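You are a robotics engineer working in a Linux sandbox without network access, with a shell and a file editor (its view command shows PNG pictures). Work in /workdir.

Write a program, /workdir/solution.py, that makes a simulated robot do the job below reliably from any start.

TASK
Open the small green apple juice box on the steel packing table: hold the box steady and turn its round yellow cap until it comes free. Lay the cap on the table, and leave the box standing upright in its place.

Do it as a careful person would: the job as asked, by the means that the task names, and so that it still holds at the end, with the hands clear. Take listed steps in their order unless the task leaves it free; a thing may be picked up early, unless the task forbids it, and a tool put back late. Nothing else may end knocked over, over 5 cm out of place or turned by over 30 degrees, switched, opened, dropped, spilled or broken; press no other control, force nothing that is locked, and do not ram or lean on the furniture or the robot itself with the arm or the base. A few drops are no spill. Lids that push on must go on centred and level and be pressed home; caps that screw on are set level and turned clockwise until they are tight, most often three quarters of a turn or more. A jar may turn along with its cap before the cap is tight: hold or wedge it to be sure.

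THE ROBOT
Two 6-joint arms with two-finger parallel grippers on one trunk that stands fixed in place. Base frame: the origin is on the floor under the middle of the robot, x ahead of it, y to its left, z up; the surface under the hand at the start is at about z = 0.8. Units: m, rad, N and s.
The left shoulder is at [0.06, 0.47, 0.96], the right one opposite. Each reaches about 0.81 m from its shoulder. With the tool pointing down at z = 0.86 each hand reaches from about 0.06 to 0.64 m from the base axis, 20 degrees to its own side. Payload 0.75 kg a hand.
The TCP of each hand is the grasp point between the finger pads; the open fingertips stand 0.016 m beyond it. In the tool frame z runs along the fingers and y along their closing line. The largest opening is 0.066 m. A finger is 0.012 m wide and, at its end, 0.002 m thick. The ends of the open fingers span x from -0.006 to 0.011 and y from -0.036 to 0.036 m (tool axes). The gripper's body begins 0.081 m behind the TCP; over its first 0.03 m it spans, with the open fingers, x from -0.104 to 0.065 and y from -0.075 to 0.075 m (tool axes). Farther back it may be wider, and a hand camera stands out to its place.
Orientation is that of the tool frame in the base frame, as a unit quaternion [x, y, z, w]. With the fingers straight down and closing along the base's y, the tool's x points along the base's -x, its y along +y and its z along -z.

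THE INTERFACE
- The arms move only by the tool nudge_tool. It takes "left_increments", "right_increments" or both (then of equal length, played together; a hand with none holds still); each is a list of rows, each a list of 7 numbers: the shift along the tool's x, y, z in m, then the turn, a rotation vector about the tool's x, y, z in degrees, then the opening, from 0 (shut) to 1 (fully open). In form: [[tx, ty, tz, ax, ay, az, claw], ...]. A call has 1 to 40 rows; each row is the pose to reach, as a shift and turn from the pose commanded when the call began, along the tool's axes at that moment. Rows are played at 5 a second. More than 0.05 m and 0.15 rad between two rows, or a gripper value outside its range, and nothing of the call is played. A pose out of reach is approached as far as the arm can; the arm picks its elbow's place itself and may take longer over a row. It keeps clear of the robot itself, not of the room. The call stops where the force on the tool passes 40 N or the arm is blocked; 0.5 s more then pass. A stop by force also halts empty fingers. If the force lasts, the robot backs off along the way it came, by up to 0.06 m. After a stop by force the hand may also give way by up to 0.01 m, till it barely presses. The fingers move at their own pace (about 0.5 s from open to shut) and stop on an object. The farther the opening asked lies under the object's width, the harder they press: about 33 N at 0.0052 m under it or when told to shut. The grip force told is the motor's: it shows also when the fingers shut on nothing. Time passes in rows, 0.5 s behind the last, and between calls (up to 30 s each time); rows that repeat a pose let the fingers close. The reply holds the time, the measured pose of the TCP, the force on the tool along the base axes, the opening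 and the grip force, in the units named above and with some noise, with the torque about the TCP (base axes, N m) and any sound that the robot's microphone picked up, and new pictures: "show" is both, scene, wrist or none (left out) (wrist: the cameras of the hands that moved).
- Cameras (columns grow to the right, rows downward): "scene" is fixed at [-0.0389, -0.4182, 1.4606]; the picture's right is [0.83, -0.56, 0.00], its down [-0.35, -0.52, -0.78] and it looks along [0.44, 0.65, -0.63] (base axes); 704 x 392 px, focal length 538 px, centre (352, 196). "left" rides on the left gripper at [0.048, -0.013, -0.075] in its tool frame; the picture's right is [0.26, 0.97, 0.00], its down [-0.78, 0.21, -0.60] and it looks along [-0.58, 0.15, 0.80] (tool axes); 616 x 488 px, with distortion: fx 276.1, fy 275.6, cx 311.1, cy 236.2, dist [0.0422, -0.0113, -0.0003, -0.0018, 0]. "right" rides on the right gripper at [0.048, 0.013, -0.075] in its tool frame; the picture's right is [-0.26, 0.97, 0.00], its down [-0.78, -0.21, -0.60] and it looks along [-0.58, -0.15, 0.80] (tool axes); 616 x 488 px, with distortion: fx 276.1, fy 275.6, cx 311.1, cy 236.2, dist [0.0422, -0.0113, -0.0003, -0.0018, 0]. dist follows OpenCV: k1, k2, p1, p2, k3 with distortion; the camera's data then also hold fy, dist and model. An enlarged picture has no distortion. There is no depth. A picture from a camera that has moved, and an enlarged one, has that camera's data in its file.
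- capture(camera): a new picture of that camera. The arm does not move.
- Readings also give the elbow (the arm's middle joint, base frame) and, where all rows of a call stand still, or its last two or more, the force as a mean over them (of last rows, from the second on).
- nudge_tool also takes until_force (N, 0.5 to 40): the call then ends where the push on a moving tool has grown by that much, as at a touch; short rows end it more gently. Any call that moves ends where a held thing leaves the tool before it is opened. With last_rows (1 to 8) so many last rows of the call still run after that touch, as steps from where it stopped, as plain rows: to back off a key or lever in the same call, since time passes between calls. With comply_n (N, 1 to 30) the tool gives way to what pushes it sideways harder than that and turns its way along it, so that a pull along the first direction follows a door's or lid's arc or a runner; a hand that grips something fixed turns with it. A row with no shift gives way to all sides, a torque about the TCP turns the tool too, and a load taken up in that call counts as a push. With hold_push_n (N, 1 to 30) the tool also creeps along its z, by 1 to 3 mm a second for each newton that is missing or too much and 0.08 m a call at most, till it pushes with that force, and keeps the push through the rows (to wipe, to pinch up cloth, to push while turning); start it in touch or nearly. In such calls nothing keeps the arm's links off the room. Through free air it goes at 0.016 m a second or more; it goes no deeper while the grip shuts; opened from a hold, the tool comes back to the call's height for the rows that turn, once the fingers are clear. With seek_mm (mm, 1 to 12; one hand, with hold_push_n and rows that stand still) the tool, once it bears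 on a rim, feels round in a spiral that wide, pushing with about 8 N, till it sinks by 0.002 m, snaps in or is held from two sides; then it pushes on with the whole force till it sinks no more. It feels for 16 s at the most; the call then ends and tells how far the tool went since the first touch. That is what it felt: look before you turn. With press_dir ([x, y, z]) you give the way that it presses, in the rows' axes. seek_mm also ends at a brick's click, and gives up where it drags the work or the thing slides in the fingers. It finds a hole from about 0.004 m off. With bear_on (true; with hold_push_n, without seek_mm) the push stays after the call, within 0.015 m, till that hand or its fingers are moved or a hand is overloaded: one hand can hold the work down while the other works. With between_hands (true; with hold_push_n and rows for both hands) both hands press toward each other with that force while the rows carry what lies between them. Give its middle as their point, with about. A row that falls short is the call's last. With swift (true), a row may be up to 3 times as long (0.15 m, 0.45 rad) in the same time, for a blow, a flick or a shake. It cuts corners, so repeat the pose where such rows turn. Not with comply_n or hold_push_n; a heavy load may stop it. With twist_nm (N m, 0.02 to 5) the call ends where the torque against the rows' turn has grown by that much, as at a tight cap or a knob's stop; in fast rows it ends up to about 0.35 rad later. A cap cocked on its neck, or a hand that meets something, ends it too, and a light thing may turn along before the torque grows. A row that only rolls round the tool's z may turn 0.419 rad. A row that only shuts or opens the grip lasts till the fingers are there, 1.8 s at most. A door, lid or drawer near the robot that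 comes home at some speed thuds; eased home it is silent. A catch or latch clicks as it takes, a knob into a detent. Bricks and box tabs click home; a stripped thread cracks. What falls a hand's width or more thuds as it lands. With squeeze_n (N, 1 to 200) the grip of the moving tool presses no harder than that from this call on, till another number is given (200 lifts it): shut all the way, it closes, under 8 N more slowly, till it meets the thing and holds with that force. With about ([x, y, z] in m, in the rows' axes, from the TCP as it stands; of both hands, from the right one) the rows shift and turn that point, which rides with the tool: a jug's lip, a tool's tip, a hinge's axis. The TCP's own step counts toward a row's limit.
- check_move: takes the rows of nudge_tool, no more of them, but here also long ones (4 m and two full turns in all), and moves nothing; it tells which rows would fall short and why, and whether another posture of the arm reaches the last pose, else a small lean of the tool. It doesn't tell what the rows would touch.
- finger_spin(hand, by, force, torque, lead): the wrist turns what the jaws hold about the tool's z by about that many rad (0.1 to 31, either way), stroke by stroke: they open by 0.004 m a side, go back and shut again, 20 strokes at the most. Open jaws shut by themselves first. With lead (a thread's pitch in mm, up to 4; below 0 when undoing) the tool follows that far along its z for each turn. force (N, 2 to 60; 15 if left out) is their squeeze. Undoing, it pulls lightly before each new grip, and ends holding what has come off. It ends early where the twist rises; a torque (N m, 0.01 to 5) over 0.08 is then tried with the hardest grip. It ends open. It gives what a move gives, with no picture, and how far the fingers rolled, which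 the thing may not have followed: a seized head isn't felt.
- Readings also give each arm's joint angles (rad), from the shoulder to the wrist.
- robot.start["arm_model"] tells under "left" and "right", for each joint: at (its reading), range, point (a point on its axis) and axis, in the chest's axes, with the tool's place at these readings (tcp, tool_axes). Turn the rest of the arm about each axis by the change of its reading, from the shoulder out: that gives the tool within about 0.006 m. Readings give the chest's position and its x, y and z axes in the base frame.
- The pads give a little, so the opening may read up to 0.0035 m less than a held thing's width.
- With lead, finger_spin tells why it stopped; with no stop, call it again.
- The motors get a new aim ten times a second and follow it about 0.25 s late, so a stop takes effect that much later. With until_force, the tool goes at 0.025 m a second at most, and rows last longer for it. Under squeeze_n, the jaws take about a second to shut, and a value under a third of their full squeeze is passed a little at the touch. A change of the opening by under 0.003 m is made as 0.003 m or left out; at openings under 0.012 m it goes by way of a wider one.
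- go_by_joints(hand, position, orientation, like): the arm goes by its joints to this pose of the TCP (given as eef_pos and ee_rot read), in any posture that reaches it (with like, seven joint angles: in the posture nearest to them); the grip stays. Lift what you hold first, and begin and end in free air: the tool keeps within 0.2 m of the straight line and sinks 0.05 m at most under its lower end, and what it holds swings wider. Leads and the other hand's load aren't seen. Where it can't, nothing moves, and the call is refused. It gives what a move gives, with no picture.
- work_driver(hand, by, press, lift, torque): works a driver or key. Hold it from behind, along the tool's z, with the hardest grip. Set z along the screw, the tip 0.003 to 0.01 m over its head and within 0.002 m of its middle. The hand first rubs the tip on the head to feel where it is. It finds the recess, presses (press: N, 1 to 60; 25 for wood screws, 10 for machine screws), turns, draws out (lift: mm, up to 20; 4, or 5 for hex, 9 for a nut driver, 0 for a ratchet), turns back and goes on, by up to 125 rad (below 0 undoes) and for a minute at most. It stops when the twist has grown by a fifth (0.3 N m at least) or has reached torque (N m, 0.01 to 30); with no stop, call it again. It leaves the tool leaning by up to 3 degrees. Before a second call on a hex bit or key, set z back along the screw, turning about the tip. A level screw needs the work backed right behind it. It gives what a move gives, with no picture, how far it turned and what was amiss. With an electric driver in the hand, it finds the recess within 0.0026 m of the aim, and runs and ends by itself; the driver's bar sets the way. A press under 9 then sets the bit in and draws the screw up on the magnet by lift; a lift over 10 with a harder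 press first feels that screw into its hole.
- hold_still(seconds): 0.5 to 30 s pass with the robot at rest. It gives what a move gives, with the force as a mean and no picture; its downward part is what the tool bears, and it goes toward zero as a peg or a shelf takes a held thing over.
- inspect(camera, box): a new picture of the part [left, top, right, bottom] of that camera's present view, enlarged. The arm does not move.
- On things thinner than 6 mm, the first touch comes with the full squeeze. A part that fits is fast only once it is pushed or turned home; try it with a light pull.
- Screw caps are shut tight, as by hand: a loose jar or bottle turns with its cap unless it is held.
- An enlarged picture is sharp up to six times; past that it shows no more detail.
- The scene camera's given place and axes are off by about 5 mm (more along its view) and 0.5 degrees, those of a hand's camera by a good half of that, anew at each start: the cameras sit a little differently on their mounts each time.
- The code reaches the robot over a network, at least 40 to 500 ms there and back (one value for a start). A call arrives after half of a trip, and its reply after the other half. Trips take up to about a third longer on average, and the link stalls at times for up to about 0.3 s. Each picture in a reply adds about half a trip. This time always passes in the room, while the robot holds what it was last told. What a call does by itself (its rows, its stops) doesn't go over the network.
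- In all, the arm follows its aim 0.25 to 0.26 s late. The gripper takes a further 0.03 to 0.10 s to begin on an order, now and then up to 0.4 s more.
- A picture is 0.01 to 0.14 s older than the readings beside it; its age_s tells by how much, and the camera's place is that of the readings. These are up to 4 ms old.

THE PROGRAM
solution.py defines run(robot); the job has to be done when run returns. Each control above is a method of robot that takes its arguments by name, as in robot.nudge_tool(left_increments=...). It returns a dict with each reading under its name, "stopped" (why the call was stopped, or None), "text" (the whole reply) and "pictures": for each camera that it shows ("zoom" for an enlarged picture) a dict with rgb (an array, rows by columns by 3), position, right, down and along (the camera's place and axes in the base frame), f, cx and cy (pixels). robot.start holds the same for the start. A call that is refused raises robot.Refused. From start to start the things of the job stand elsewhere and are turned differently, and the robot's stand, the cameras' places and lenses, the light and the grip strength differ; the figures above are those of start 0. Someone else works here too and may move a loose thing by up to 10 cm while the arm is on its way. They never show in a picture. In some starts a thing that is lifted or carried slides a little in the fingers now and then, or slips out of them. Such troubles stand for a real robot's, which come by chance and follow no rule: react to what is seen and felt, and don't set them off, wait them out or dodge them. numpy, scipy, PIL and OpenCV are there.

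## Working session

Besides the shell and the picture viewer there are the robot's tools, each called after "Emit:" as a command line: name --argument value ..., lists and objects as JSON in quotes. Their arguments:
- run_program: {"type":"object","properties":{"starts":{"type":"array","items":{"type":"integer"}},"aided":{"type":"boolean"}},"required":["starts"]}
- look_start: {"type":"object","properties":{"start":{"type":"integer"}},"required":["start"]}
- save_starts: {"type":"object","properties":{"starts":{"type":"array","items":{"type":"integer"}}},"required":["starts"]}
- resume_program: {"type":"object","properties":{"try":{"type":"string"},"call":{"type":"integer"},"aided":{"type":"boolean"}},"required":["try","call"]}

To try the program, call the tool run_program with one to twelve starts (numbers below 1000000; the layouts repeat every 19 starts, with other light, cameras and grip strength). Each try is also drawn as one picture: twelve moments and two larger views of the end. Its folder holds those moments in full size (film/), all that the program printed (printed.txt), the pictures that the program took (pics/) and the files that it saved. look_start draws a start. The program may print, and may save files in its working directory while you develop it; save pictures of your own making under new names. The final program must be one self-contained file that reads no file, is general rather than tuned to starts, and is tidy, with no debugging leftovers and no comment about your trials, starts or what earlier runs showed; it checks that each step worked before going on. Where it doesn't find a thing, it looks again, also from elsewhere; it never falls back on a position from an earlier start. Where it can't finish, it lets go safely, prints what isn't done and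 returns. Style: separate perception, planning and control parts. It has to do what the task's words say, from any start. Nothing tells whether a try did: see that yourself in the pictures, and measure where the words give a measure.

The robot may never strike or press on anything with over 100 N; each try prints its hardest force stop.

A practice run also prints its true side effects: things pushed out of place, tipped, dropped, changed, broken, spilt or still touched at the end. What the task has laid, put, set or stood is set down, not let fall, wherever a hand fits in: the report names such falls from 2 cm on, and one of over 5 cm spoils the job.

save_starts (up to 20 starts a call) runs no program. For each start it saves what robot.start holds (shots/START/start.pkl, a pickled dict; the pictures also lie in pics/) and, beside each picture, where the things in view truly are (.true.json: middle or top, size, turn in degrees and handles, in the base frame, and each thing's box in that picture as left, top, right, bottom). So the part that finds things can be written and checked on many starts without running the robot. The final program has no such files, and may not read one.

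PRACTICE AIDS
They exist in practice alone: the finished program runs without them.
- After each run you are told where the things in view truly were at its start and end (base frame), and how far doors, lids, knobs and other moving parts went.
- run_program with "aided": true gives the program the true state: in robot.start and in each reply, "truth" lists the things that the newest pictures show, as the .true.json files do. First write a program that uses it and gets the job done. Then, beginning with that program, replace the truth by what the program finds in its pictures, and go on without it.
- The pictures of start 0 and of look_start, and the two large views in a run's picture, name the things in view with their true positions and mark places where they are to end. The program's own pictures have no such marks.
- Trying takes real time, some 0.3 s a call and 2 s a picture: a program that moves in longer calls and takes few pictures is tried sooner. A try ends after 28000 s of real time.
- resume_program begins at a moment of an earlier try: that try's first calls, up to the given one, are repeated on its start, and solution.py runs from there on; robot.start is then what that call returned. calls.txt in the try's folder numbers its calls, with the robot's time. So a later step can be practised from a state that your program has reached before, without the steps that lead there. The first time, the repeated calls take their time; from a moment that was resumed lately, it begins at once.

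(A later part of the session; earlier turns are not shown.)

```bash
cd /workdir; ls -la . dev runs; cat dev/a_head.py
```

```text
.:
total 36
drwxr-xr-x  7 agent agent 4096 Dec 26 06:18 .
drwxr-xr-x 22 root  root  4096 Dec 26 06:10 ..
drwxr-xr-x  2 agent agent 4096 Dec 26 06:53 dev
drwxr-xr-x  2 agent agent 4096 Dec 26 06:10 pics
drwxr-xr-x 11 agent agent 4096 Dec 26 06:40 runs
drwxr-xr-x 21 agent agent 4096 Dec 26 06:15 shots
-rw-r--r--  1 agent agent 6511 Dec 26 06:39 solution.py
drwxr-xr-x  3 agent agent 4096 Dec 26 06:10 start0

dev:
total 104
drwxr-xr-x 2 agent agent  4096 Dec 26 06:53 .
drwxr-xr-x 7 agent agent  4096 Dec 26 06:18 ..
-rw-r--r-- 1 agent agent  2450 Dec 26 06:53 a_head.py
-rw-r--r-- 1 agent agent 16010 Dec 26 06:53 b_see.py
-rw-r--r-- 1 agent agent   490 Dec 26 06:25 data.py
-rw-r--r-- 1 agent agent  8625 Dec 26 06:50 fit0.py
-rw-r--r-- 1 agent agent  1222 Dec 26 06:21 kin.py
-rw-r--r-- 1 agent agent   599 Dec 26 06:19 mont.py
-rw-r--r-- 1 agent agent  1248 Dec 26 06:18 p1.py
-rw-r--r-- 1 agent agent  1871 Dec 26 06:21 p2.py
-rw-r--r-- 1 agent agent  2657 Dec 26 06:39 p3.py
-rw-r--r-- 1 agent agent  2632 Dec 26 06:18 probe_lib.py
-rw-r--r-- 1 agent agent   811 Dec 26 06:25 t_col.py
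-rw-r--r-- 1 agent agent  2795 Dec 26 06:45 t_fing.py
-rw-r--r-- 1 agent agent   817 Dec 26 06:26 t_fit.py
-rw-r--r-- 1 agent agent   871 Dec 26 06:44 t_fric.py
-rw-r--r-- 1 agent agent  1231 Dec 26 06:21 t_reach.py
-rw-r--r-- 1 agent agent  1713 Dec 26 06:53 t_see.py
-rw-r--r-- 1 agent agent  2499 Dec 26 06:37 t_shape.py
-rw-r--r-- 1 agent agent  2877 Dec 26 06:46 t_shape2.py
-rw-r--r-- 1 agent agent  3018 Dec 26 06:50 t_shape3.py

runs:
total 44
drwxr-xr-x 11 agent agent 4096 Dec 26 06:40 .
drwxr-xr-x  7 agent agent 4096 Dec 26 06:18 ..
drwxr-xr-x  4 agent agent 4096 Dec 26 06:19 002_start0
drwxr-xr-x  4 agent agent 4096 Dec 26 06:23 003_start1
drwxr-xr-x  4 agent agent 4096 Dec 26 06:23 003_start10
drwxr-xr-x  4 agent agent 4096 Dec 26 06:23 003_start13
drwxr-xr-x  4 agent agent 4096 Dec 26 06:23 003_start2
drwxr-xr-x  4 agent agent 4096 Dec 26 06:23 003_start6
drwxr-xr-x  4 agent agent 4096 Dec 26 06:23 003_start7
drwxr-xr-x  4 agent agent 4096 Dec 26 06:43 004_start0
drwxr-xr-x  4 agent agent 4096 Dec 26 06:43 004_start12
"""Open the green apple juice box.

One hand holds the box by its sides while the other unscrews the cap from above and lays it on the
table. The arms' readings are only roughly true, so each hand steers by what its own camera sees.
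"""

from dataclasses import dataclass, replace

import cv2
import numpy as np
from scipy.ndimage import map_coordinates
from scipy.spatial.transform import Rotation

SIDES = ("left", "right")
UP = np.array([0.0, 0.0, 1.0])
TABLE_Z = 0.80

FULL_OPENING = 0.066
FINGERTIP = 0.016

BOX_HALF = np.array([0.024, 0.019])
BOX_HEIGHT = 0.1053
CAP_RADIUS = 0.0136
CAP_BOTTOM = 0.110
CAP_TOP = 0.121


class Unfinished(Exception):
    """A step could not be done."""


def unit(vector):
    return vector / np.linalg.norm(vector)


def turn(rotation_vector):
    return Rotation.from_rotvec(rotation_vector).as_matrix()


def turn_of(matrix):
    return Rotation.from_matrix(matrix).as_rotvec()


def wrapped(angle, period=2 * np.pi):
    return (angle + period / 2) % period - period / 2


def bearing(vector):
    return np.arctan2(vector[1], vector[0])


def level(angle):
    """The horizontal unit vector with this bearing."""
    return np.array([np.cos(angle), np.sin(angle), 0.0])


@dataclass(frozen=True)
class Pose:
    """A position, and axes as the columns of a matrix, in the base frame."""

    position: np.ndarray
    axes: np.ndarray

    def at(self, local):
        return self.position + np.asarray(local) @ self.axes.T

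    def local(self, point):
        return (np.asarray(point) - self.position) @ self.axes

    def shifted(self, shift):
        return Pose(self.position + shift, self.axes)

    def moved(self, twist, pivot=(0.0, 0.0, 0.0)):
        """Shifted by twist[:3] and turned by twist[3:] about a point given in its own axes."""
        axes = turn(twist[3:]) @ self.axes
        return Pose(self.at(pivot) + twist[:3] - axes @ pivot, axes)

    def twist_to(self, other):
        return np.r_[other.position - self.position, turn_of(other.axes @ self.axes.T)]

    def carries(self, inner):
        """The base-frame pose of something given in this pose's axes."""
        return Pose(self.at(inner.position), self.axes @ inner.axes)

    def sees(self, other):
        """Another pose, expressed in this pose's axes."""
        return Pose(self.local(other.position), self.axes.T @ other.axes)


def upright(position, yaw):
    return Pose(np.asarray(position, float), turn(yaw * UP))
```

```bash
cd /workdir; cat dev/b_see.py
```

```text
# ----------------------------------------------------------------------------------------------
# Perception
# ----------------------------------------------------------------------------------------------

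GREEN, YELLOW, RED, PLAIN = (255, 0, 0), (0, 255, 0), (0, 0, 220), (0, 0, 0)
EDGE_GREEN, LETTERED_YELLOW = (160, 0, 0), (0, 50, 0)
BOX_MIDDLE = np.array([0.0, 0.0, 0.08])


def ramp(value, zero, one):
    return np.clip((value - zero) / (one - zero), 0, 1)


def colour_classes(rgb):
    """How green, how yellow and how red each pixel is, from 0 to 1."""
    r, g, b = np.moveaxis(rgb.astype(np.float32) + 6, 2, 0)
    hue, strength = (g - b) / np.maximum(r - b, 1), (r - b) / r
    green = ramp((g - np.maximum(r, b)) / g, 0.08, 0.28)
    yellow = ramp(strength, 0.25, 0.5) * ramp(hue, 0.58, 0.70) * ramp(hue, 1.3, 1.1)
    red = ramp(strength, 0.2, 0.4) * ramp(hue, 0.4, 0.2)
    return np.dstack([green, yellow, red]).astype(np.float32)


def blurred(image, sigma):
    return cv2.GaussianBlur(image, (0, 0), sigma)


def ring(radius, z):
    angles = np.linspace(0, 2 * np.pi, 40, endpoint=False)
    return np.column_stack([radius * np.cos(angles), radius * np.sin(angles), np.full(40, z)])


def rectangle(half_x, half_y, z):
    return np.array([[half_x, half_y, z], [-half_x, half_y, z], [-half_x, -half_y, z], [half_x, -half_y, z]])


@dataclass(frozen=True)
class Camera:
    """A picture with its camera's pose and lens, and the solids known to block its view."""

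    rgb: np.ndarray
    pose: Pose
    focal: np.ndarray
    centre: np.ndarray
    distortion: np.ndarray
    blockers: tuple = ()

    @staticmethod
    def of(picture):
        axes = np.column_stack([picture["right"], picture["down"], picture["along"]])
        return Camera(
            picture["rgb"],
            Pose(np.array(picture["position"], float), turn(turn_of(axes))),
            np.array([picture["f"], picture.get("fy", picture["f"])]),
            np.array([picture["cx"], picture["cy"]]) - 0.5,
            np.array(picture.get("dist", np.zeros(5)), float),
        )

    @property
    def size(self):
        return np.array(self.rgb.shape[1::-1])

    def project(self, points):
        local = self.pose.local(points)
        x, y = np.moveaxis(local[..., :2] / np.maximum(local[..., 2:], 1e-3), -1, 0)
        k1, k2, p1, p2 = self.distortion[:4]
        r2 = np.minimum(x * x + y * y, 2.5)
        gain = 1 + k1 * r2 + k2 * r2 * r2
        u = x * gain + 2 * p1 * x * y + p2 * (r2 + 2 * x * x)
        v = y * gain + 2 * p2 * x * y + p1 * (r2 + 2 * y * y)
        return np.stack([u, v], -1) * self.focal + self.centre

    def at_height(self, pixel, z):
        """Where a pixel's ray meets a level plane, or None."""
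        ideal = ((np.asarray(pixel, float) - self.centre) / self.focal).reshape(1, 1, 2)
        ray = self.pose.axes @ np.r_[cv2.undistortPoints(ideal, np.eye(3), self.distortion).ravel(), 1.0]
        if ray[2] > -0.05 or self.pose.position[2] < z:
            return None
        return self.pose.position + ray * (z - self.pose.position[2]) / ray[2]

    def sample(self, image, points):
        """The image's values at a grid of points, and which of the points are in the picture."""
        pixels = self.project(points).clip(-1e4, 1e4).astype(np.float32)
        inside = np.all((pixels >= 0) & (pixels <= self.size - 1), axis=-1)
        return cv2.remap(image, pixels, None, cv2.INTER_LINEAR), inside


class BoxModel:
    """The juice box as flat coloured patches; origin under its middle, x along its wide faces."""

    def __init__(self, capped=True):
        self.top = np.vstack([rectangle(0.0221, 0.0169, z) for z in (BOX_HEIGHT, BOX_HEIGHT - 0.001)])
        self.ears = [
            np.array([[x, -0.016, BOX_HEIGHT], [x, 0.016, BOX_HEIGHT], [x, 0, BOX_HEIGHT - 0.0155]])
            for x in (0.0235, -0.0235)
        ]
        self.collar = ring(0.0163, 0.1065)
        if capped:
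            rings = ring(CAP_RADIUS, CAP_BOTTOM), ring(0.013, 0.1192), ring(0.0115, CAP_TOP)
        else:
            rings = ring(0.011, 0.1065), ring(0.011, 0.118)
        self.spout = np.vstack(rings), YELLOW if capped else PLAIN
        heights = np.linspace(0.0024, BOX_HEIGHT, 9)
        self.body = np.vstack([self._wall(k, u, heights) for k in range(4) for u in (-1, -0.5, 0, 0.5)])
        self.faces = [(level(k * np.pi / 2), self._wall(k, 0, BOX_HEIGHT / 2), self._print(k)) for k in range(4)]

    @staticmethod
    def _wall(face, across, z):
        """Points on one of the four slightly bulging walls; across runs from -1 to 1."""
        across, z = np.broadcast_arrays(np.asarray(across, float), np.asarray(z, float))
        swell = np.abs(np.sin(np.pi * z / BOX_HEIGHT)) ** 0.7
        half_x, half_y, pillow = 0.0207 + 0.0018 * swell, 0.0155, swell * (1 - across**2)
        if face % 2:
            points = np.stack([-across * half_x, half_y + 0.0021 * pillow, z], -1)
        else:
            points = np.stack([half_x + 0.0003 * pillow, across * half_y, z], -1)
        return points * ([1, 1, 1] if face < 2 else [-1, -1, 1])

    def _band(self, face, half, low, high):
        z, across = np.linspace(low, high, 9), np.linspace(-half, half, 5)[1:-1]
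        edges = (-half, z), (across, high), (half, z[::-1]), (across[::-1], low)
        return np.vstack([self._wall(face, *edge) for edge in edges])

    def _print(self, face):
        ground = self._band(face, 1, 0.0024, BOX_HEIGHT), GREEN
        if face % 2 == 0:
            return [ground, (self._band(face, 0.985, 0.004, 0.0969), PLAIN)]
        apple = ring(1, 0)
        return [
            ground,
            (self._band(face, 0.99, 0.0473, 0.0782), YELLOW),
            (self._band(face, 0.88, 0.0585, 0.0692), LETTERED_YELLOW),
            (self._wall(face, 0.76 * apple[:, 0], 0.0237 + 0.0188 * apple[:, 1]), RED),
        ]

    def layers(self, eye):
        """(points, colour, washed out by glare at a grazing view) from back to front."""
        lid = [(self.top, GREEN, False), (self.collar, PLAIN, False), (*self.spout, False)]
        height = eye[2] - BOX_HEIGHT
        layers = [] if height > 0 else lid[::-1]
        layers.append((self.body, EDGE_GREEN, height > 1.5 * np.hypot(*eye[:2])))
        layers += [(ear, GREEN, False) for ear in self.ears]
        for normal, middle, patches in self.faces:
            facing = normal @ unit(eye - middle)
            if facing > 0:
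                layers += [(points, colour, facing < 0.3) for points, colour in patches]
        layers += [(ear, GREEN, False) for ear in self.ears if (eye[0] - ear[0, 0]) * ear[0, 0] > 0]
        return layers + lid if height > 0 else layers


CAPPED_BOX, OPEN_BOX = BoxModel(True), BoxModel(False)


class Window:
    """An undistorted cut-out of a picture round a box pose, in which drawings of the box are compared."""

    def __init__(self, camera, box, pixels, margin):
        eye = camera.pose.position
        corners = box.at(np.vstack([rectangle(*BOX_HALF, 0), rectangle(*BOX_HALF, CAP_TOP)]))
        along = unit(box.at(BOX_MIDDLE) - eye)
        right = unit(np.cross(along, box.axes[:, 2]))
        self.pose = Pose(eye, np.column_stack([right, np.cross(along, right), along]))
        flat = self._flat(corners).clip(-1.5, 1.5)
        span = np.sqrt(np.prod(np.ptp(flat, axis=0)))
        low, high = flat.min(0) - margin * span, flat.max(0) + margin * span
        self.focal = pixels / np.sqrt(np.prod(high - low))
        self.size = 4 * np.ceil((high - low) * self.focal / 4).astype(int)
        self.low = low
        grid = np.dstack(np.meshgrid(*(np.arange(2 * n) + 0.5 for n in self.size))) / (2 * self.focal) + low
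        self.rgb, inside = camera.sample(
            blurred(camera.rgb, 0.6), self.pose.at(np.dstack([grid, np.ones(grid.shape[:2])]))
        )
        self.colours = colour_classes(self.rgb)
        hidden = self._paint([(solid, (255, 0, 0)) for solid in camera.blockers], 2, 1)[..., 0]
        self.visible = inside * (1 - hidden)

    def _flat(self, points):
        local = self.pose.local(points)
        return local[:, :2] / np.maximum(local[:, 2:], 0.005)

    def _shrunk(self, image, scale):
        return cv2.resize(image, [int(n * scale) for n in self.size], interpolation=cv2.INTER_AREA)

    def _paint(self, solids, scale, fine=4):
        width, height = (self.size * scale * fine).astype(int)
        canvas = np.zeros((height, width, 3), np.uint8)
        for points, colour in solids:
            pixels = (self._flat(points) - self.low) * self.focal * scale * fine - 0.5
            cv2.fillPoly(canvas, [cv2.convexHull(np.round(16 * pixels).astype(np.int32))], colour, shift=4)
        return self._shrunk(canvas, scale).astype(np.float32) / 255

    def seen(self, scale):
        return self._shrunk(self.colours, scale)

    def drawn(self, model, box, scale):
        layers = model.layers(box.local(self.pose.position))
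        return self._paint([(box.at(points), colour) for points, colour, _ in layers], scale)

    def in_view(self, scale):
        return self._shrunk(self.visible, scale)

    def unglared(self, model, box, scale):
        layers = model.layers(box.local(self.pose.position))
        glare = self._paint([(box.at(points), (255 * int(washed), 0, 0)) for points, _, washed in layers], scale)
        return 1 - cv2.dilate(glare[..., 0], np.ones((3, 3)))

    def weights(self, model, box, scale):
        return (self.in_view(scale) * self.unglared(model, box, scale))[..., None]

    def pixel_size(self, box, scale):
        return self.pose.local(box.at(BOX_MIDDLE))[2] / (self.focal * scale)

    def yellow_share(self, solid):
        """Which share of a solid's visible outline is yellow, and which share of it is visible."""
        region = self._paint([(solid, (255, 0, 0))], 1)[..., 0]
        shown = region * self.in_view(1)
        return (shown * self.seen(1)[..., 1]).sum() / (shown.sum() + 1e-6), shown.sum() / (region.sum() + 1e-6)


@dataclass(frozen=True)
class Sighting:
    """A fitted box pose; match is 1 where drawing and picture agree fully, 0 where not at all."""

    pose: Pose
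    match: float
    window: Window

    @property
    def good(self):
        return self.match > 0.7


def best_placement(camera, model, guesses, margin):
    """The guess, slid sideways in the picture, whose drawing covers the seen colours best."""
    window = Window(camera, guesses[0], 110 * (1 + margin), margin)
    in_view = window.in_view(0.5)
    seen = blurred(window.seen(0.5) * in_view[..., None], 1.2)
    scored = []
    for guess in guesses:
        drawn = window.drawn(model, guess, 0.5) * window.unglared(model, guess, 0.5)[..., None]
        drawn = blurred(drawn, 1.2)
        x, y, width, height = cv2.boundingRect((drawn.max(2) > 0.02).astype(np.uint8))
        if width == 0:
            continue
        drawn = drawn[y : y + height, x : x + width]
        gain = 2.5 * cv2.matchTemplate(seen, drawn, cv2.TM_CCORR)
        gain -= cv2.matchTemplate(in_view, (drawn**2).sum(2), cv2.TM_CCORR)
        _, score, _, corner = cv2.minMaxLoc(gain)
        shift = window.pose.axes[:, :2] @ np.subtract(corner, (x, y)) * window.pixel_size(guess, 0.5)
        scored.append((score, guess.shifted(shift)))
    return max(scored, key=lambda item: item[0])[1] if scored else guesses[0]


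def fit_box(camera, model, box, expected, spread):
    """Refine a box pose, coarse to fine; spread tells how far it may stray from the expected one."""
    for margin, scale in ((0.3, 0.25), (0.2, 0.5), (0.15, 1.0)):
        window = Window(camera, box, 160, margin)
        seen, weights = window.seen(scale), window.weights(model, box, scale)
        steps = 0.7 * window.pixel_size(box, scale) * np.array([1, 1, 1, 25, 25, 40])

        def misfit(pose):
            return blurred((window.drawn(model, pose, scale) - seen) * weights, 1.0).ravel()

        for _ in range(8):
            error = misfit(box)
            slopes = np.column_stack(
                [misfit(box.moved(d, BOX_MIDDLE)) - misfit(box.moved(-d, BOX_MIDDLE)) for d in np.diag(steps)]
            ) / (2 * steps)
            trusted = slopes / (1 + (error[:, None] / 0.5) ** 2)
            stray = expected.twist_to(box)
            stray[:3] = box.at(BOX_MIDDLE) - expected.at(BOX_MIDDLE)
            normal = trusted.T @ slopes + np.diag(spread**-2.0 + 0.003 / steps**2)
            change = -np.linalg.solve(normal, trusted.T @ error + stray / spread**2)
            change /= max(1.0, np.abs(change / steps).max() / 8)
            box = box.moved(change, BOX_MIDDLE)
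            if np.abs(change / steps).max() < 0.1:
                break
    whole = blurred(window.drawn(model, box, 1) * window.unglared(model, box, 1)[..., None], 1.5)
    drawn, seen = blurred(window.drawn(model, box, 1) * weights, 1.5), blurred(seen * weights, 1.5)
    seen *= cv2.dilate((whole.max(2) > 0.02).astype(np.uint8), np.ones((9, 9)))[..., None]
    match = (drawn * seen).sum() / np.sqrt((drawn**2).sum() * (seen**2).sum() + 1e-6)
    shown = drawn.sum() / (whole.sum() + 1e-6)
    return Sighting(box, float(match * min(1.0, shown / 0.5)), window)


def box_candidates(camera):
    """Places on the table under green patches that have yellow close by, the likeliest first."""
    colours = colour_classes(blurred(camera.rgb, 0.7))
    painted = ((colours[..., 0] > 0.5) | (colours[..., 1] > 0.7)).astype(np.uint8)
    count, labels, _, middles = cv2.connectedComponentsWithStats(cv2.dilate(painted, np.ones((7, 7))))
    green, yellow = (np.bincount(labels.ravel(), colours[..., k].ravel(), count) for k in (0, 1))
    places = []
    for k in 1 + np.argsort(-(green * yellow)[1:]):
        point = camera.at_height(middles[k], TABLE_Z + BOX_MIDDLE[2])
        if green[k] > 12 and point is not None and 0.1 < point[0] < 0.75 and abs(point[1]) < 0.6:
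            places.append(point - BOX_MIDDLE)
    return places[:3]


def fingertip_outline(opening):
    """Points along the outline of both fingertips as a hand camera sees it, with their directions."""
    points, directions = [], []
    for side in (1, -1):
        heel = np.array([-0.0018, side * opening / 2, FINGERTIP])
        toe = np.array([0.008, side * opening / 2, FINGERTIP])
        back = toe + [0, side * 0.0016, 0]
        edges = (heel + [-0.0043, 0, -0.025], heel), (heel, toe), (back, back + [0.004, side * 0.009, -0.02])
        for first, last in edges:
            points.append(first + np.linspace(0.08, 0.92, 12)[:, None] * (last - first))
            directions.append(np.tile(side * (last - first), (12, 1)))
    return np.vstack(points), np.vstack(directions)


def finger_solids(opening):
    """Generous hulls of the two fingers, in tool axes."""
    sections = (FINGERTIP + 0.001, -0.003, 0.009, 0.003), (-0.04, -0.013, 0.021, 0.028)
    return [
        np.array([[x, side * (opening / 2 + y), z] for z, *xs, thick in sections for x in xs for y in (-0.001, thick)])
        for side in (1, -1)
    ]


def mount_error(camera, opening):
    """How far a hand camera (posed in tool axes) sits from its stated place, and how sure that is."""
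    points, directions = fingertip_outline(opening)
    tangents = camera.project(points + 0.01 * directions) - camera.project(points)
    outward = (tangents / np.linalg.norm(tangents, axis=1, keepdims=True))[:, ::-1] * [1, -1]
    light = np.log(blurred(camera.rgb.astype(np.float32).mean(2), 0.8) + 15)
    error = np.zeros(3)
    for span, count, width in ((0.01, 21, 2.5), (0.0015, 11, 1.2), (0.0004, 9, 1.2)):
        line = np.linspace(-span, span, count)
        trials = error + np.stack(np.meshgrid(line, line, line), -1).reshape(-1, 3)
        pixels = camera.project(points - trials[:, None])
        outer, inner = (
            map_coordinates(light, (pixels + way * width * outward).T[::-1], order=1, mode="nearest") for way in (1, -1)
        )
        contrast = np.tanh((outer - inner) / 0.6).mean(0)
        error = trials[contrast.argmax()]
    return error, contrast.max()
```

```bash
cd /workdir; cat dev/probe_lib.py dev/kin.py dev/t_see.py dev/data.py; ls dev/p*.py
```

```text
import numpy as np, cv2, pickle, time
from scipy.spatial.transform import Rotation as Rot
np.set_printoptions(precision=4, suppress=True)
LOG=[]
def frame(h,t):
    h,t=np.radians([h,t])
    z=np.array([np.cos(h)*np.cos(t),np.sin(h)*np.cos(t),-np.sin(t)])
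    x=np.array([-np.cos(h)*np.sin(t),-np.sin(h)*np.sin(t),-np.cos(t)])
    return np.column_stack([x,np.cross(z,x),z])
class Rig:
    def __init__(s,robot):
        s.r=robot; s.last=robot.start; s.claw={'left':1.0,'right':1.0}; s.n=0
    def note(s,tag,rep,show=False):
        if 'left_eef_pos' in rep: s.last=rep
        LOG.append((tag,rep))
        if show: print('---',tag,'\n',rep['text'])
        return rep
    def pose(s,h):
        return np.array(s.last[h+'_eef_pos']),Rot.from_quat(s.last[h+'_ee_rot']).as_matrix()
    def rows(s,h,p,R,step=0.02,ang=0.12,claw=None,hold=0):
        p0,R0=s.pose(h)
        d=R0.T@(np.array(p)-p0); w=Rot.from_matrix(R0.T@R).as_rotvec()
        n=int(max(1,np.ceil(np.linalg.norm(d)/step),np.ceil(np.linalg.norm(w)/ang)))
        if claw is not None: s.claw[h]=claw
        rows=[[*map(float,d*k/n),*map(float,np.degrees(w)*k/n),s.claw[h]] for k in range(1,n+1)]
        return rows+[rows[-1]]*hold
    def move(s,h,p,R,tag='move',step=0.02,claw=None,hold=0,verbose=False,**kw):
        rep=s.r.nudge_tool(**{h+'_increments':s.rows(h,p,R,step=step,claw=claw,hold=hold)},**kw)
        s.note(tag,rep,verbose); s.err(h,p,R,tag); return rep
    def err(s,h,p,R,tag):
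        p1,R1=s.pose(h)
        print(tag,h,'t',s.last['time'],'err mm',(p1-p)*1000,'deg',np.degrees(Rot.from_matrix(R1@R.T).as_rotvec()),'F',s.last[h+'_wrist_force'],'w',s.last[h+'_gripper_width'],'stop',s.last['stopped'],'q',s.last[h+'_joint angles'])
    def go(s,h,p,R,tag='go',verbose=False,**kw):
        rep=s.r.go_by_joints(hand=h,position=list(map(float,p)),orientation=list(map(float,Rot.from_matrix(R).as_quat())),**kw)
        s.note(tag,rep,verbose); s.err(h,p,R,tag); return rep
    def cap(s,c,tag='cap',verbose=False):
        return s.note(tag,s.r.capture(camera=c),verbose)
    def zoom_at(s,c,pic,P,half,tag='zoom',verbose=False):
        d=np.array(P)-pic['position']; z=d@pic['along']
        u=pic['cx']+pic['f']*(d@pic['right'])/z; v=pic['cy']+pic['f']*(d@pic['down'])/z; r=pic['f']*half/z
        H,W=pic['rgb'].shape[:2]
        return s.note(tag,s.r.inspect(camera=c,box=[int(max(0,u-r)),int(max(0,v-r)),int(min(W,u+r)),int(min(H,v+r))]),verbose)
def truth(rep,name):
    t=rep['truth']
    if isinstance(t,dict): t=t.get('things',t)
    for x in t:
        if x['name']==name: return x
def dump():
    pickle.dump(LOG,open('log.pkl','wb'))
class Kinematics:
    def __init__(self, model, chest, axes):
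        self.at = np.array(model["at"]); self.range = np.array(model["range"])
        A=np.array(axes).T
        self.points = np.array(model["point"])@A.T + chest
        self.axes = np.array(model["axis"])@A.T
        self.tcp = A@np.array(model["tcp"]) + chest
        self.tool = A@Rot.from_matrix(np.array(model["tool_axes"]).T).as_matrix()
    def forward(self, q):
        R, t = np.eye(3), np.zeros(3); pts=[]; axs=[]
        for p,a,d in zip(self.points,self.axes,np.asarray(q)-self.at):
            pts.append(R@p+t); axs.append(R@a)
            T=cv2.Rodrigues(a*d)[0]
            t=t+R@(p-T@p); R=R@T
        return R@self.tcp+t, R@self.tool, np.array(pts), np.array(axs)
    def inverse(self,p,R,seed,n=60):
        q=np.array(seed,float)
        for _ in range(n):
            p1,R1,pts,axs=self.forward(q)
            e=np.r_[p-p1,0.2*cv2.Rodrigues(R@R1.T)[0].ravel()]
            if np.linalg.norm(e)<2e-4: return q
            J=np.vstack([np.cross(axs,p1-pts).T,0.2*axs.T])
            dq=J.T@np.linalg.solve(J@J.T+1e-4*np.eye(6),e)
            q=np.clip(q+dq*min(1,0.4/np.abs(dq).max()),self.range[:,0],self.range[:,1])
        return None
import sys,time,json,pickle; sys.path.insert(0,'dev')
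exec(open('dev/a_head.py').read()+open('dev/b_see.py').read())
from data import load
from fit0 import sheet
np.set_printoptions(precision=1,suppress=True,linewidth=200)
def overlay(s,model=CAPPED_BOX):
    w=s.window; im=w.rgb.copy(); r=w.drawn(model,s.pose,2)
    im[w.visible<.5]//=2
    im[cv2.morphologyEx(r,cv2.MORPH_GRADIENT,np.ones((2,2))).max(2)>0.4]=(255,0,255); return im
if __name__=='__main__':
  for i in range(19):
    st=pickle.load(open(f'shots/{i}/start.pkl','rb'))
    b=[t for t in json.load(open(f'shots/{i}/pics/000_scene.true.json'))['things'] if t['name']=='juice box'][0]
    out=''
    for name in('scene','left','right'):
        cam=Camera.of(st['pictures'][name]); t=time.time()
        if name!='scene':
            tool=Pose(np.array(st[name+'_eef_pos']),Rotation.from_quat(st[name+'_ee_rot']).as_matrix())
            e,q=mount_error(replace(cam,pose=tool.sees(cam.pose)),.066)
            cam=replace(cam,pose=cam.pose.shifted(tool.axes@e),blockers=tuple(tool.at(s) for s in finger_solids(.066)))
            out+=' mount %s %.2f'%(e*1e3,q)
        for p in box_candidates(cam):
            g=best_placement(cam,CAPPED_BOX,[upright(p,a) for a in np.radians(np.arange(0,180,15))],0.6)
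            g=upright(cam.at_height(cam.project(g.at(BOX_MIDDLE)),TABLE_Z+.08)-BOX_MIDDLE,bearing(g.axes[:,0]))
            s=fit_box(cam,CAPPED_BOX,g,g,np.array([1,1,1e-4,1e-3,1e-3,1]) if name=='scene' else np.array([1,1,.01,.03,.03,1]))
            out+=' | %s %s yaw %.0f m %.2f'%(name[0],(s.pose.at(BOX_MIDDLE)-[*b['centre'][:2],.88])*1e3,np.degrees(wrapped(bearing(s.pose.axes[:,0])-np.radians(b['yaw']),np.pi)),s.match)
    print(i,out)
import pickle,glob,numpy as np
def load(pattern):
    out=[]
    for f in sorted(glob.glob(pattern+'/log.pkl')):
        for k,(tag,rep) in enumerate(pickle.load(open(f,'rb'))):
            if 'pictures' not in rep or tag=='start': continue
            b=[t for t in rep.get('truth',[]) if t['name']=='juice box']
            for c,p in rep['pictures'].items():
                out.append(dict(run=f.split('/')[-2],k=k,tag=tag,cam=c,pic=p,truth=b[0] if b else None,rep=rep))
    return out
dev/p1.py
dev/p2.py
dev/p3.py
dev/probe_lib.py
```

```bash
cd /workdir; cat dev/p3.py dev/t_reach.py dev/mont.py; cat runs/004_start0/printed.txt | cut -c1-260 | head -50; cat shots/0/pics/000_scene.true.json | head -c 3000; ls runs/004_start0
```

```text
def run(robot):
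    try: main(robot)
    finally: dump()
def main(robot):
    g=Rig(robot); st=robot.start; g.note('start',st)
    K={h:Kinematics(st['arm_model'][h],np.array(st['chest position']),st['chest axes']) for h in('left','right')}
    cmd={h:g.pose(h) for h in K}
    def mv(h,p,R,tag,claw=None,hold=0,step=0.02,**kw):
        p0,R0=cmd[h]; d=R0.T@(np.array(p)-p0); w=Rot.from_matrix(R0.T@R).as_rotvec()
        n=int(max(1,np.ceil(np.linalg.norm(d)/step),np.ceil(np.linalg.norm(w)/0.13)))
        if claw is not None: g.claw[h]=claw
        rows=[[*map(float,d*k/n),*map(float,np.degrees(w)*k/n),g.claw[h]] for k in range(1,n+1)]
        rep=robot.nudge_tool(**{h+'_increments':rows+[rows[-1]]*hold},**kw); cmd[h]=(np.array(p),R)
        rep['cmd']=(h,np.array(p),R); g.note(tag,rep); return rep
    b=truth(st,'juice box'); c=np.array(b['centre']); yaw=b['yaw']
    g.zoom_at('scene',st['pictures']['scene'],c,0.07,tag='scene')
    o=min(K,key=lambda h:np.linalg.norm(c[:2]-K[h].points[1][:2])); h='left' if o=='right' else 'right'
    d=c[:2]-K[o].points[1][:2]; rado=np.degrees(np.arctan2(d[1],d[0]))
    d=c[:2]-K[h].points[1][:2]; rad=np.degrees(np.arctan2(d[1],d[0]))
    hd=min([(yaw+90*k+180)%360-180 for k in range(4)],key=lambda x:abs(x-rad))
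    Rh=frame(hd,20); P=np.array([c[0],c[1],0.855])
    mv(h,P-0.17*frame(hd,40)[:,2],frame(hd,40),'side170',show='wrist')
    mv(h,P-0.13*frame(hd,30)[:,2],frame(hd,30),'side130',show='wrist')
    base=P-0.13*frame(hd,30)[:,2]+[0,0,0.02]
    top=np.array([c[0],c[1],0.921])
    mv(o,top+[0,0,0.06],frame(rado,87),'top60',show='wrist')
    for hand,p,R in ((h,base,frame(hd,30)),(o,top+[0,0,0.055],frame(rado,90))):
        q0=K[hand].inverse(p,R,g.last[hand+'_joint angles']); mv(hand,p,R,'base')
        for j in (0,1,3,4,5,6):
            for dq in (0.03,0.02,0.01,0.0,-0.01,-0.02,-0.03,-0.01,0.0):
                q=q0.copy(); q[j]+=dq
                rep=mv(hand,*K[hand].forward(q)[:2],'fric'); rep['j']=(j,dq)
        rep=mv(hand,p,R,'still',hold=10)
    for z in (0.045,0.025):
        for a in (-135,-45,45,135):
            mv(o,top+[0,0,z],frame(rado+(a if z>0.03 else -a),90),'turn') if abs(a)!=135 or True else 0
            rep=g.cap(o,'topfull'); g.zoom_at(o,rep['pictures'][o],top-[0,0,0.015],0.05,tag='topz')
    mv(o,top+[0,0,0.06],frame(rado,88),'up')
    for claw in (1.0,0.5,0.0):
        mv(o,*cmd[o],'claw',claw=claw,hold=2); rep=g.cap(o,'fingers'); p,R=g.pose(o)
        g.zoom_at(o,rep['pictures'][o],p+R@[0,0,0.005],0.018+0.027*claw,tag='fingerz')
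        if claw==1.0:
            for s in(1,-1): g.zoom_at(o,rep['pictures'][o],p+R@[0,s*0.034,0.01],0.016,tag='tipz')
exec(open('dev/probe_lib.py').read()); exec(open('dev/kin.py').read())
import json
for i in range(19):
    s=pickle.load(open(f'shots/{i}/start.pkl','rb'))
    b=[t for t in json.load(open(f'shots/{i}/pics/000_scene.true.json'))['things'] if t['name']=='juice box'][0]
    c=np.array(b['centre']); K={h:Kinematics(s['arm_model'][h],np.array(s['chest position']),s['chest axes']) for h in('left','right')}
    print(i,c[:2],b['yaw'])
    for h,o in(('left','right'),('right','left')):
        d=c[:2]-K[o].points[1][:2]; rad=np.degrees(np.arctan2(d[1],d[0]))
        qs=[K[o].inverse(np.array([c[0],c[1],z]),frame(rad,90),K[o].at) for z in (0.927,0.98,1.02)]
        if qs[0] is None: continue
        print('   cap',o,'dist %.3f'%np.linalg.norm(d),'elbow',[None if q is None else round(q[3],2) for q in qs])
        d=c[:2]-K[h].points[1][:2]; rad=np.degrees(np.arctan2(d[1],d[0]))
        for k in range(4):
            hd=(b['yaw']+90*k+180)%360-180
            if abs(hd-rad)>75: continue
            R=frame(hd,20)
            q=K[h].inverse(np.array([c[0],c[1],0.855]),R,[K[h].at[0],0.5,0,2,0,-0.7,0])
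            print('      hold',h,'head',hd,'narrow' if k%2==0 else 'WIDE','rad %.0f'%rad,None if q is None else q.round(2))
import sys
from PIL import Image, ImageDraw
def mont(files,out,cols=3,w=616,h=488):
    rows=(len(files)+cols-1)//cols
    m=Image.new('RGB',(cols*w,rows*h))
    for k,f in enumerate(files):
        im=Image.open(f).convert('RGB'); s=min(w/im.width,h/im.height); im=im.resize((int(im.width*s),int(im.height*s)),Image.LANCZOS)
        ImageDraw.Draw(im).text((3,3),'/'.join(f.split('/')[-3::2]),fill=(255,0,255))
        m.paste(im,((k%cols)*w,(k//cols)*h))
    m.save(out)
if __name__=='__main__':
    cols=int(sys.argv[1]); w=int(sys.argv[2]); mont(sys.argv[3:],'/tmp/m.png',cols,w,int(w*488/616))
{"time_s": 0.0, "things": [{"name": "juice box", "centre": [0.319, -0.011, 0.859], "size": [0.048, 0.038, 0.118], "yaw": -63.0, "tilt": 0, "foot_top_z": [0.8, 0.918], "box": [380, 247, 420, 320]}, {"name": "lid", "centre": [0.319, -0.011, 0.916], "size": [0.027, 0.027, 0.011], "yaw": -63.0, "tilt": 0, "foot_top_z": [0.91, 0.921], "box": [391, 246, 410, 264]}, {"name": "void slip", "centre": [0.51, -0.17, 0.8], "corners": [[0.552, -0.23, 0.8], [0.543, -0.105, 0.8], [0.468, -0.11, 0.8], [0.477, -0.235, 0.8]], "top_z": 0.801, "own_corners": [[0.468, -0.11, 0.8], [0.477, -0.235, 0.8], [0.552, -0.23, 0.8], [0.543, -0.105, 0.8]], "lies_open": 1.0, "box": [512, 284, 552, 319]}, {"name": "tare key", "centre": [0.517, 0.17, 0.841], "handles": [[0.517, 0.17, 0.843]], "moves": "slides", "axis": [0.0, 0.0, -1.0], "now": -0.0, "shut_open": [0.0, 0.002], "box": [415, 180, 427, 188]}, {"name": "rubber stamp", "centre": [0.51, 0.07, 0.839], "size": [0.062, 0.032, 0.078], "yaw": -90.0, "tilt": 0, "foot_top_z": [0.8, 0.878], "handles": [[0.51, 0.07, 0.861]], "box": [435, 196, 471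, 243]}, {"name": "marker pen", "centre": [0.472, 0.25, 0.809], "size": [0.135, 0.02, 0.018], "yaw": -90.0, "tilt": 0, "foot_top_z": [0.8, 0.818], "box": [354, 164, 401, 205]}, {"name": "label roll", "centre": [0.58, -0.15, 0.838], "size": [0.07, 0.076, 0.076], "yaw": -90.0, "tilt": 0, "foot_top_z": [0.8, 0.876], "box": [550, 254, 565, 285]}, {"name": "packing slip", "centre": [0.52, -0.03, 0.8], "size": [0.125, 0.075, 0.0], "yaw": -90.0, "tilt": 0, "foot_top_z": [0.8, 0.8], "box": [455, 233, 540, 295]}, {"name": "print key", "centre": [0.677, -0.045, 0.89], "handles": [[0.677, -0.045, 0.892]], "moves": "slides", "axis": [0.0, 0.0, -1.0], "now": -0.0, "shut_open": [0.0, 0.002]}, {"name": "nut bag", "centre": [0.6, -0.33, 0.815], "corners": [[0.719, -0.39, 0.816], [0.719, -0.269, 0.817], [0.471, -0.266, 0.815], [0.471, -0.395, 0.815]], "top_z": 0.835}]}calls.txt
film
film.png
log.pkl
pics
printed.txt
solution.py
```

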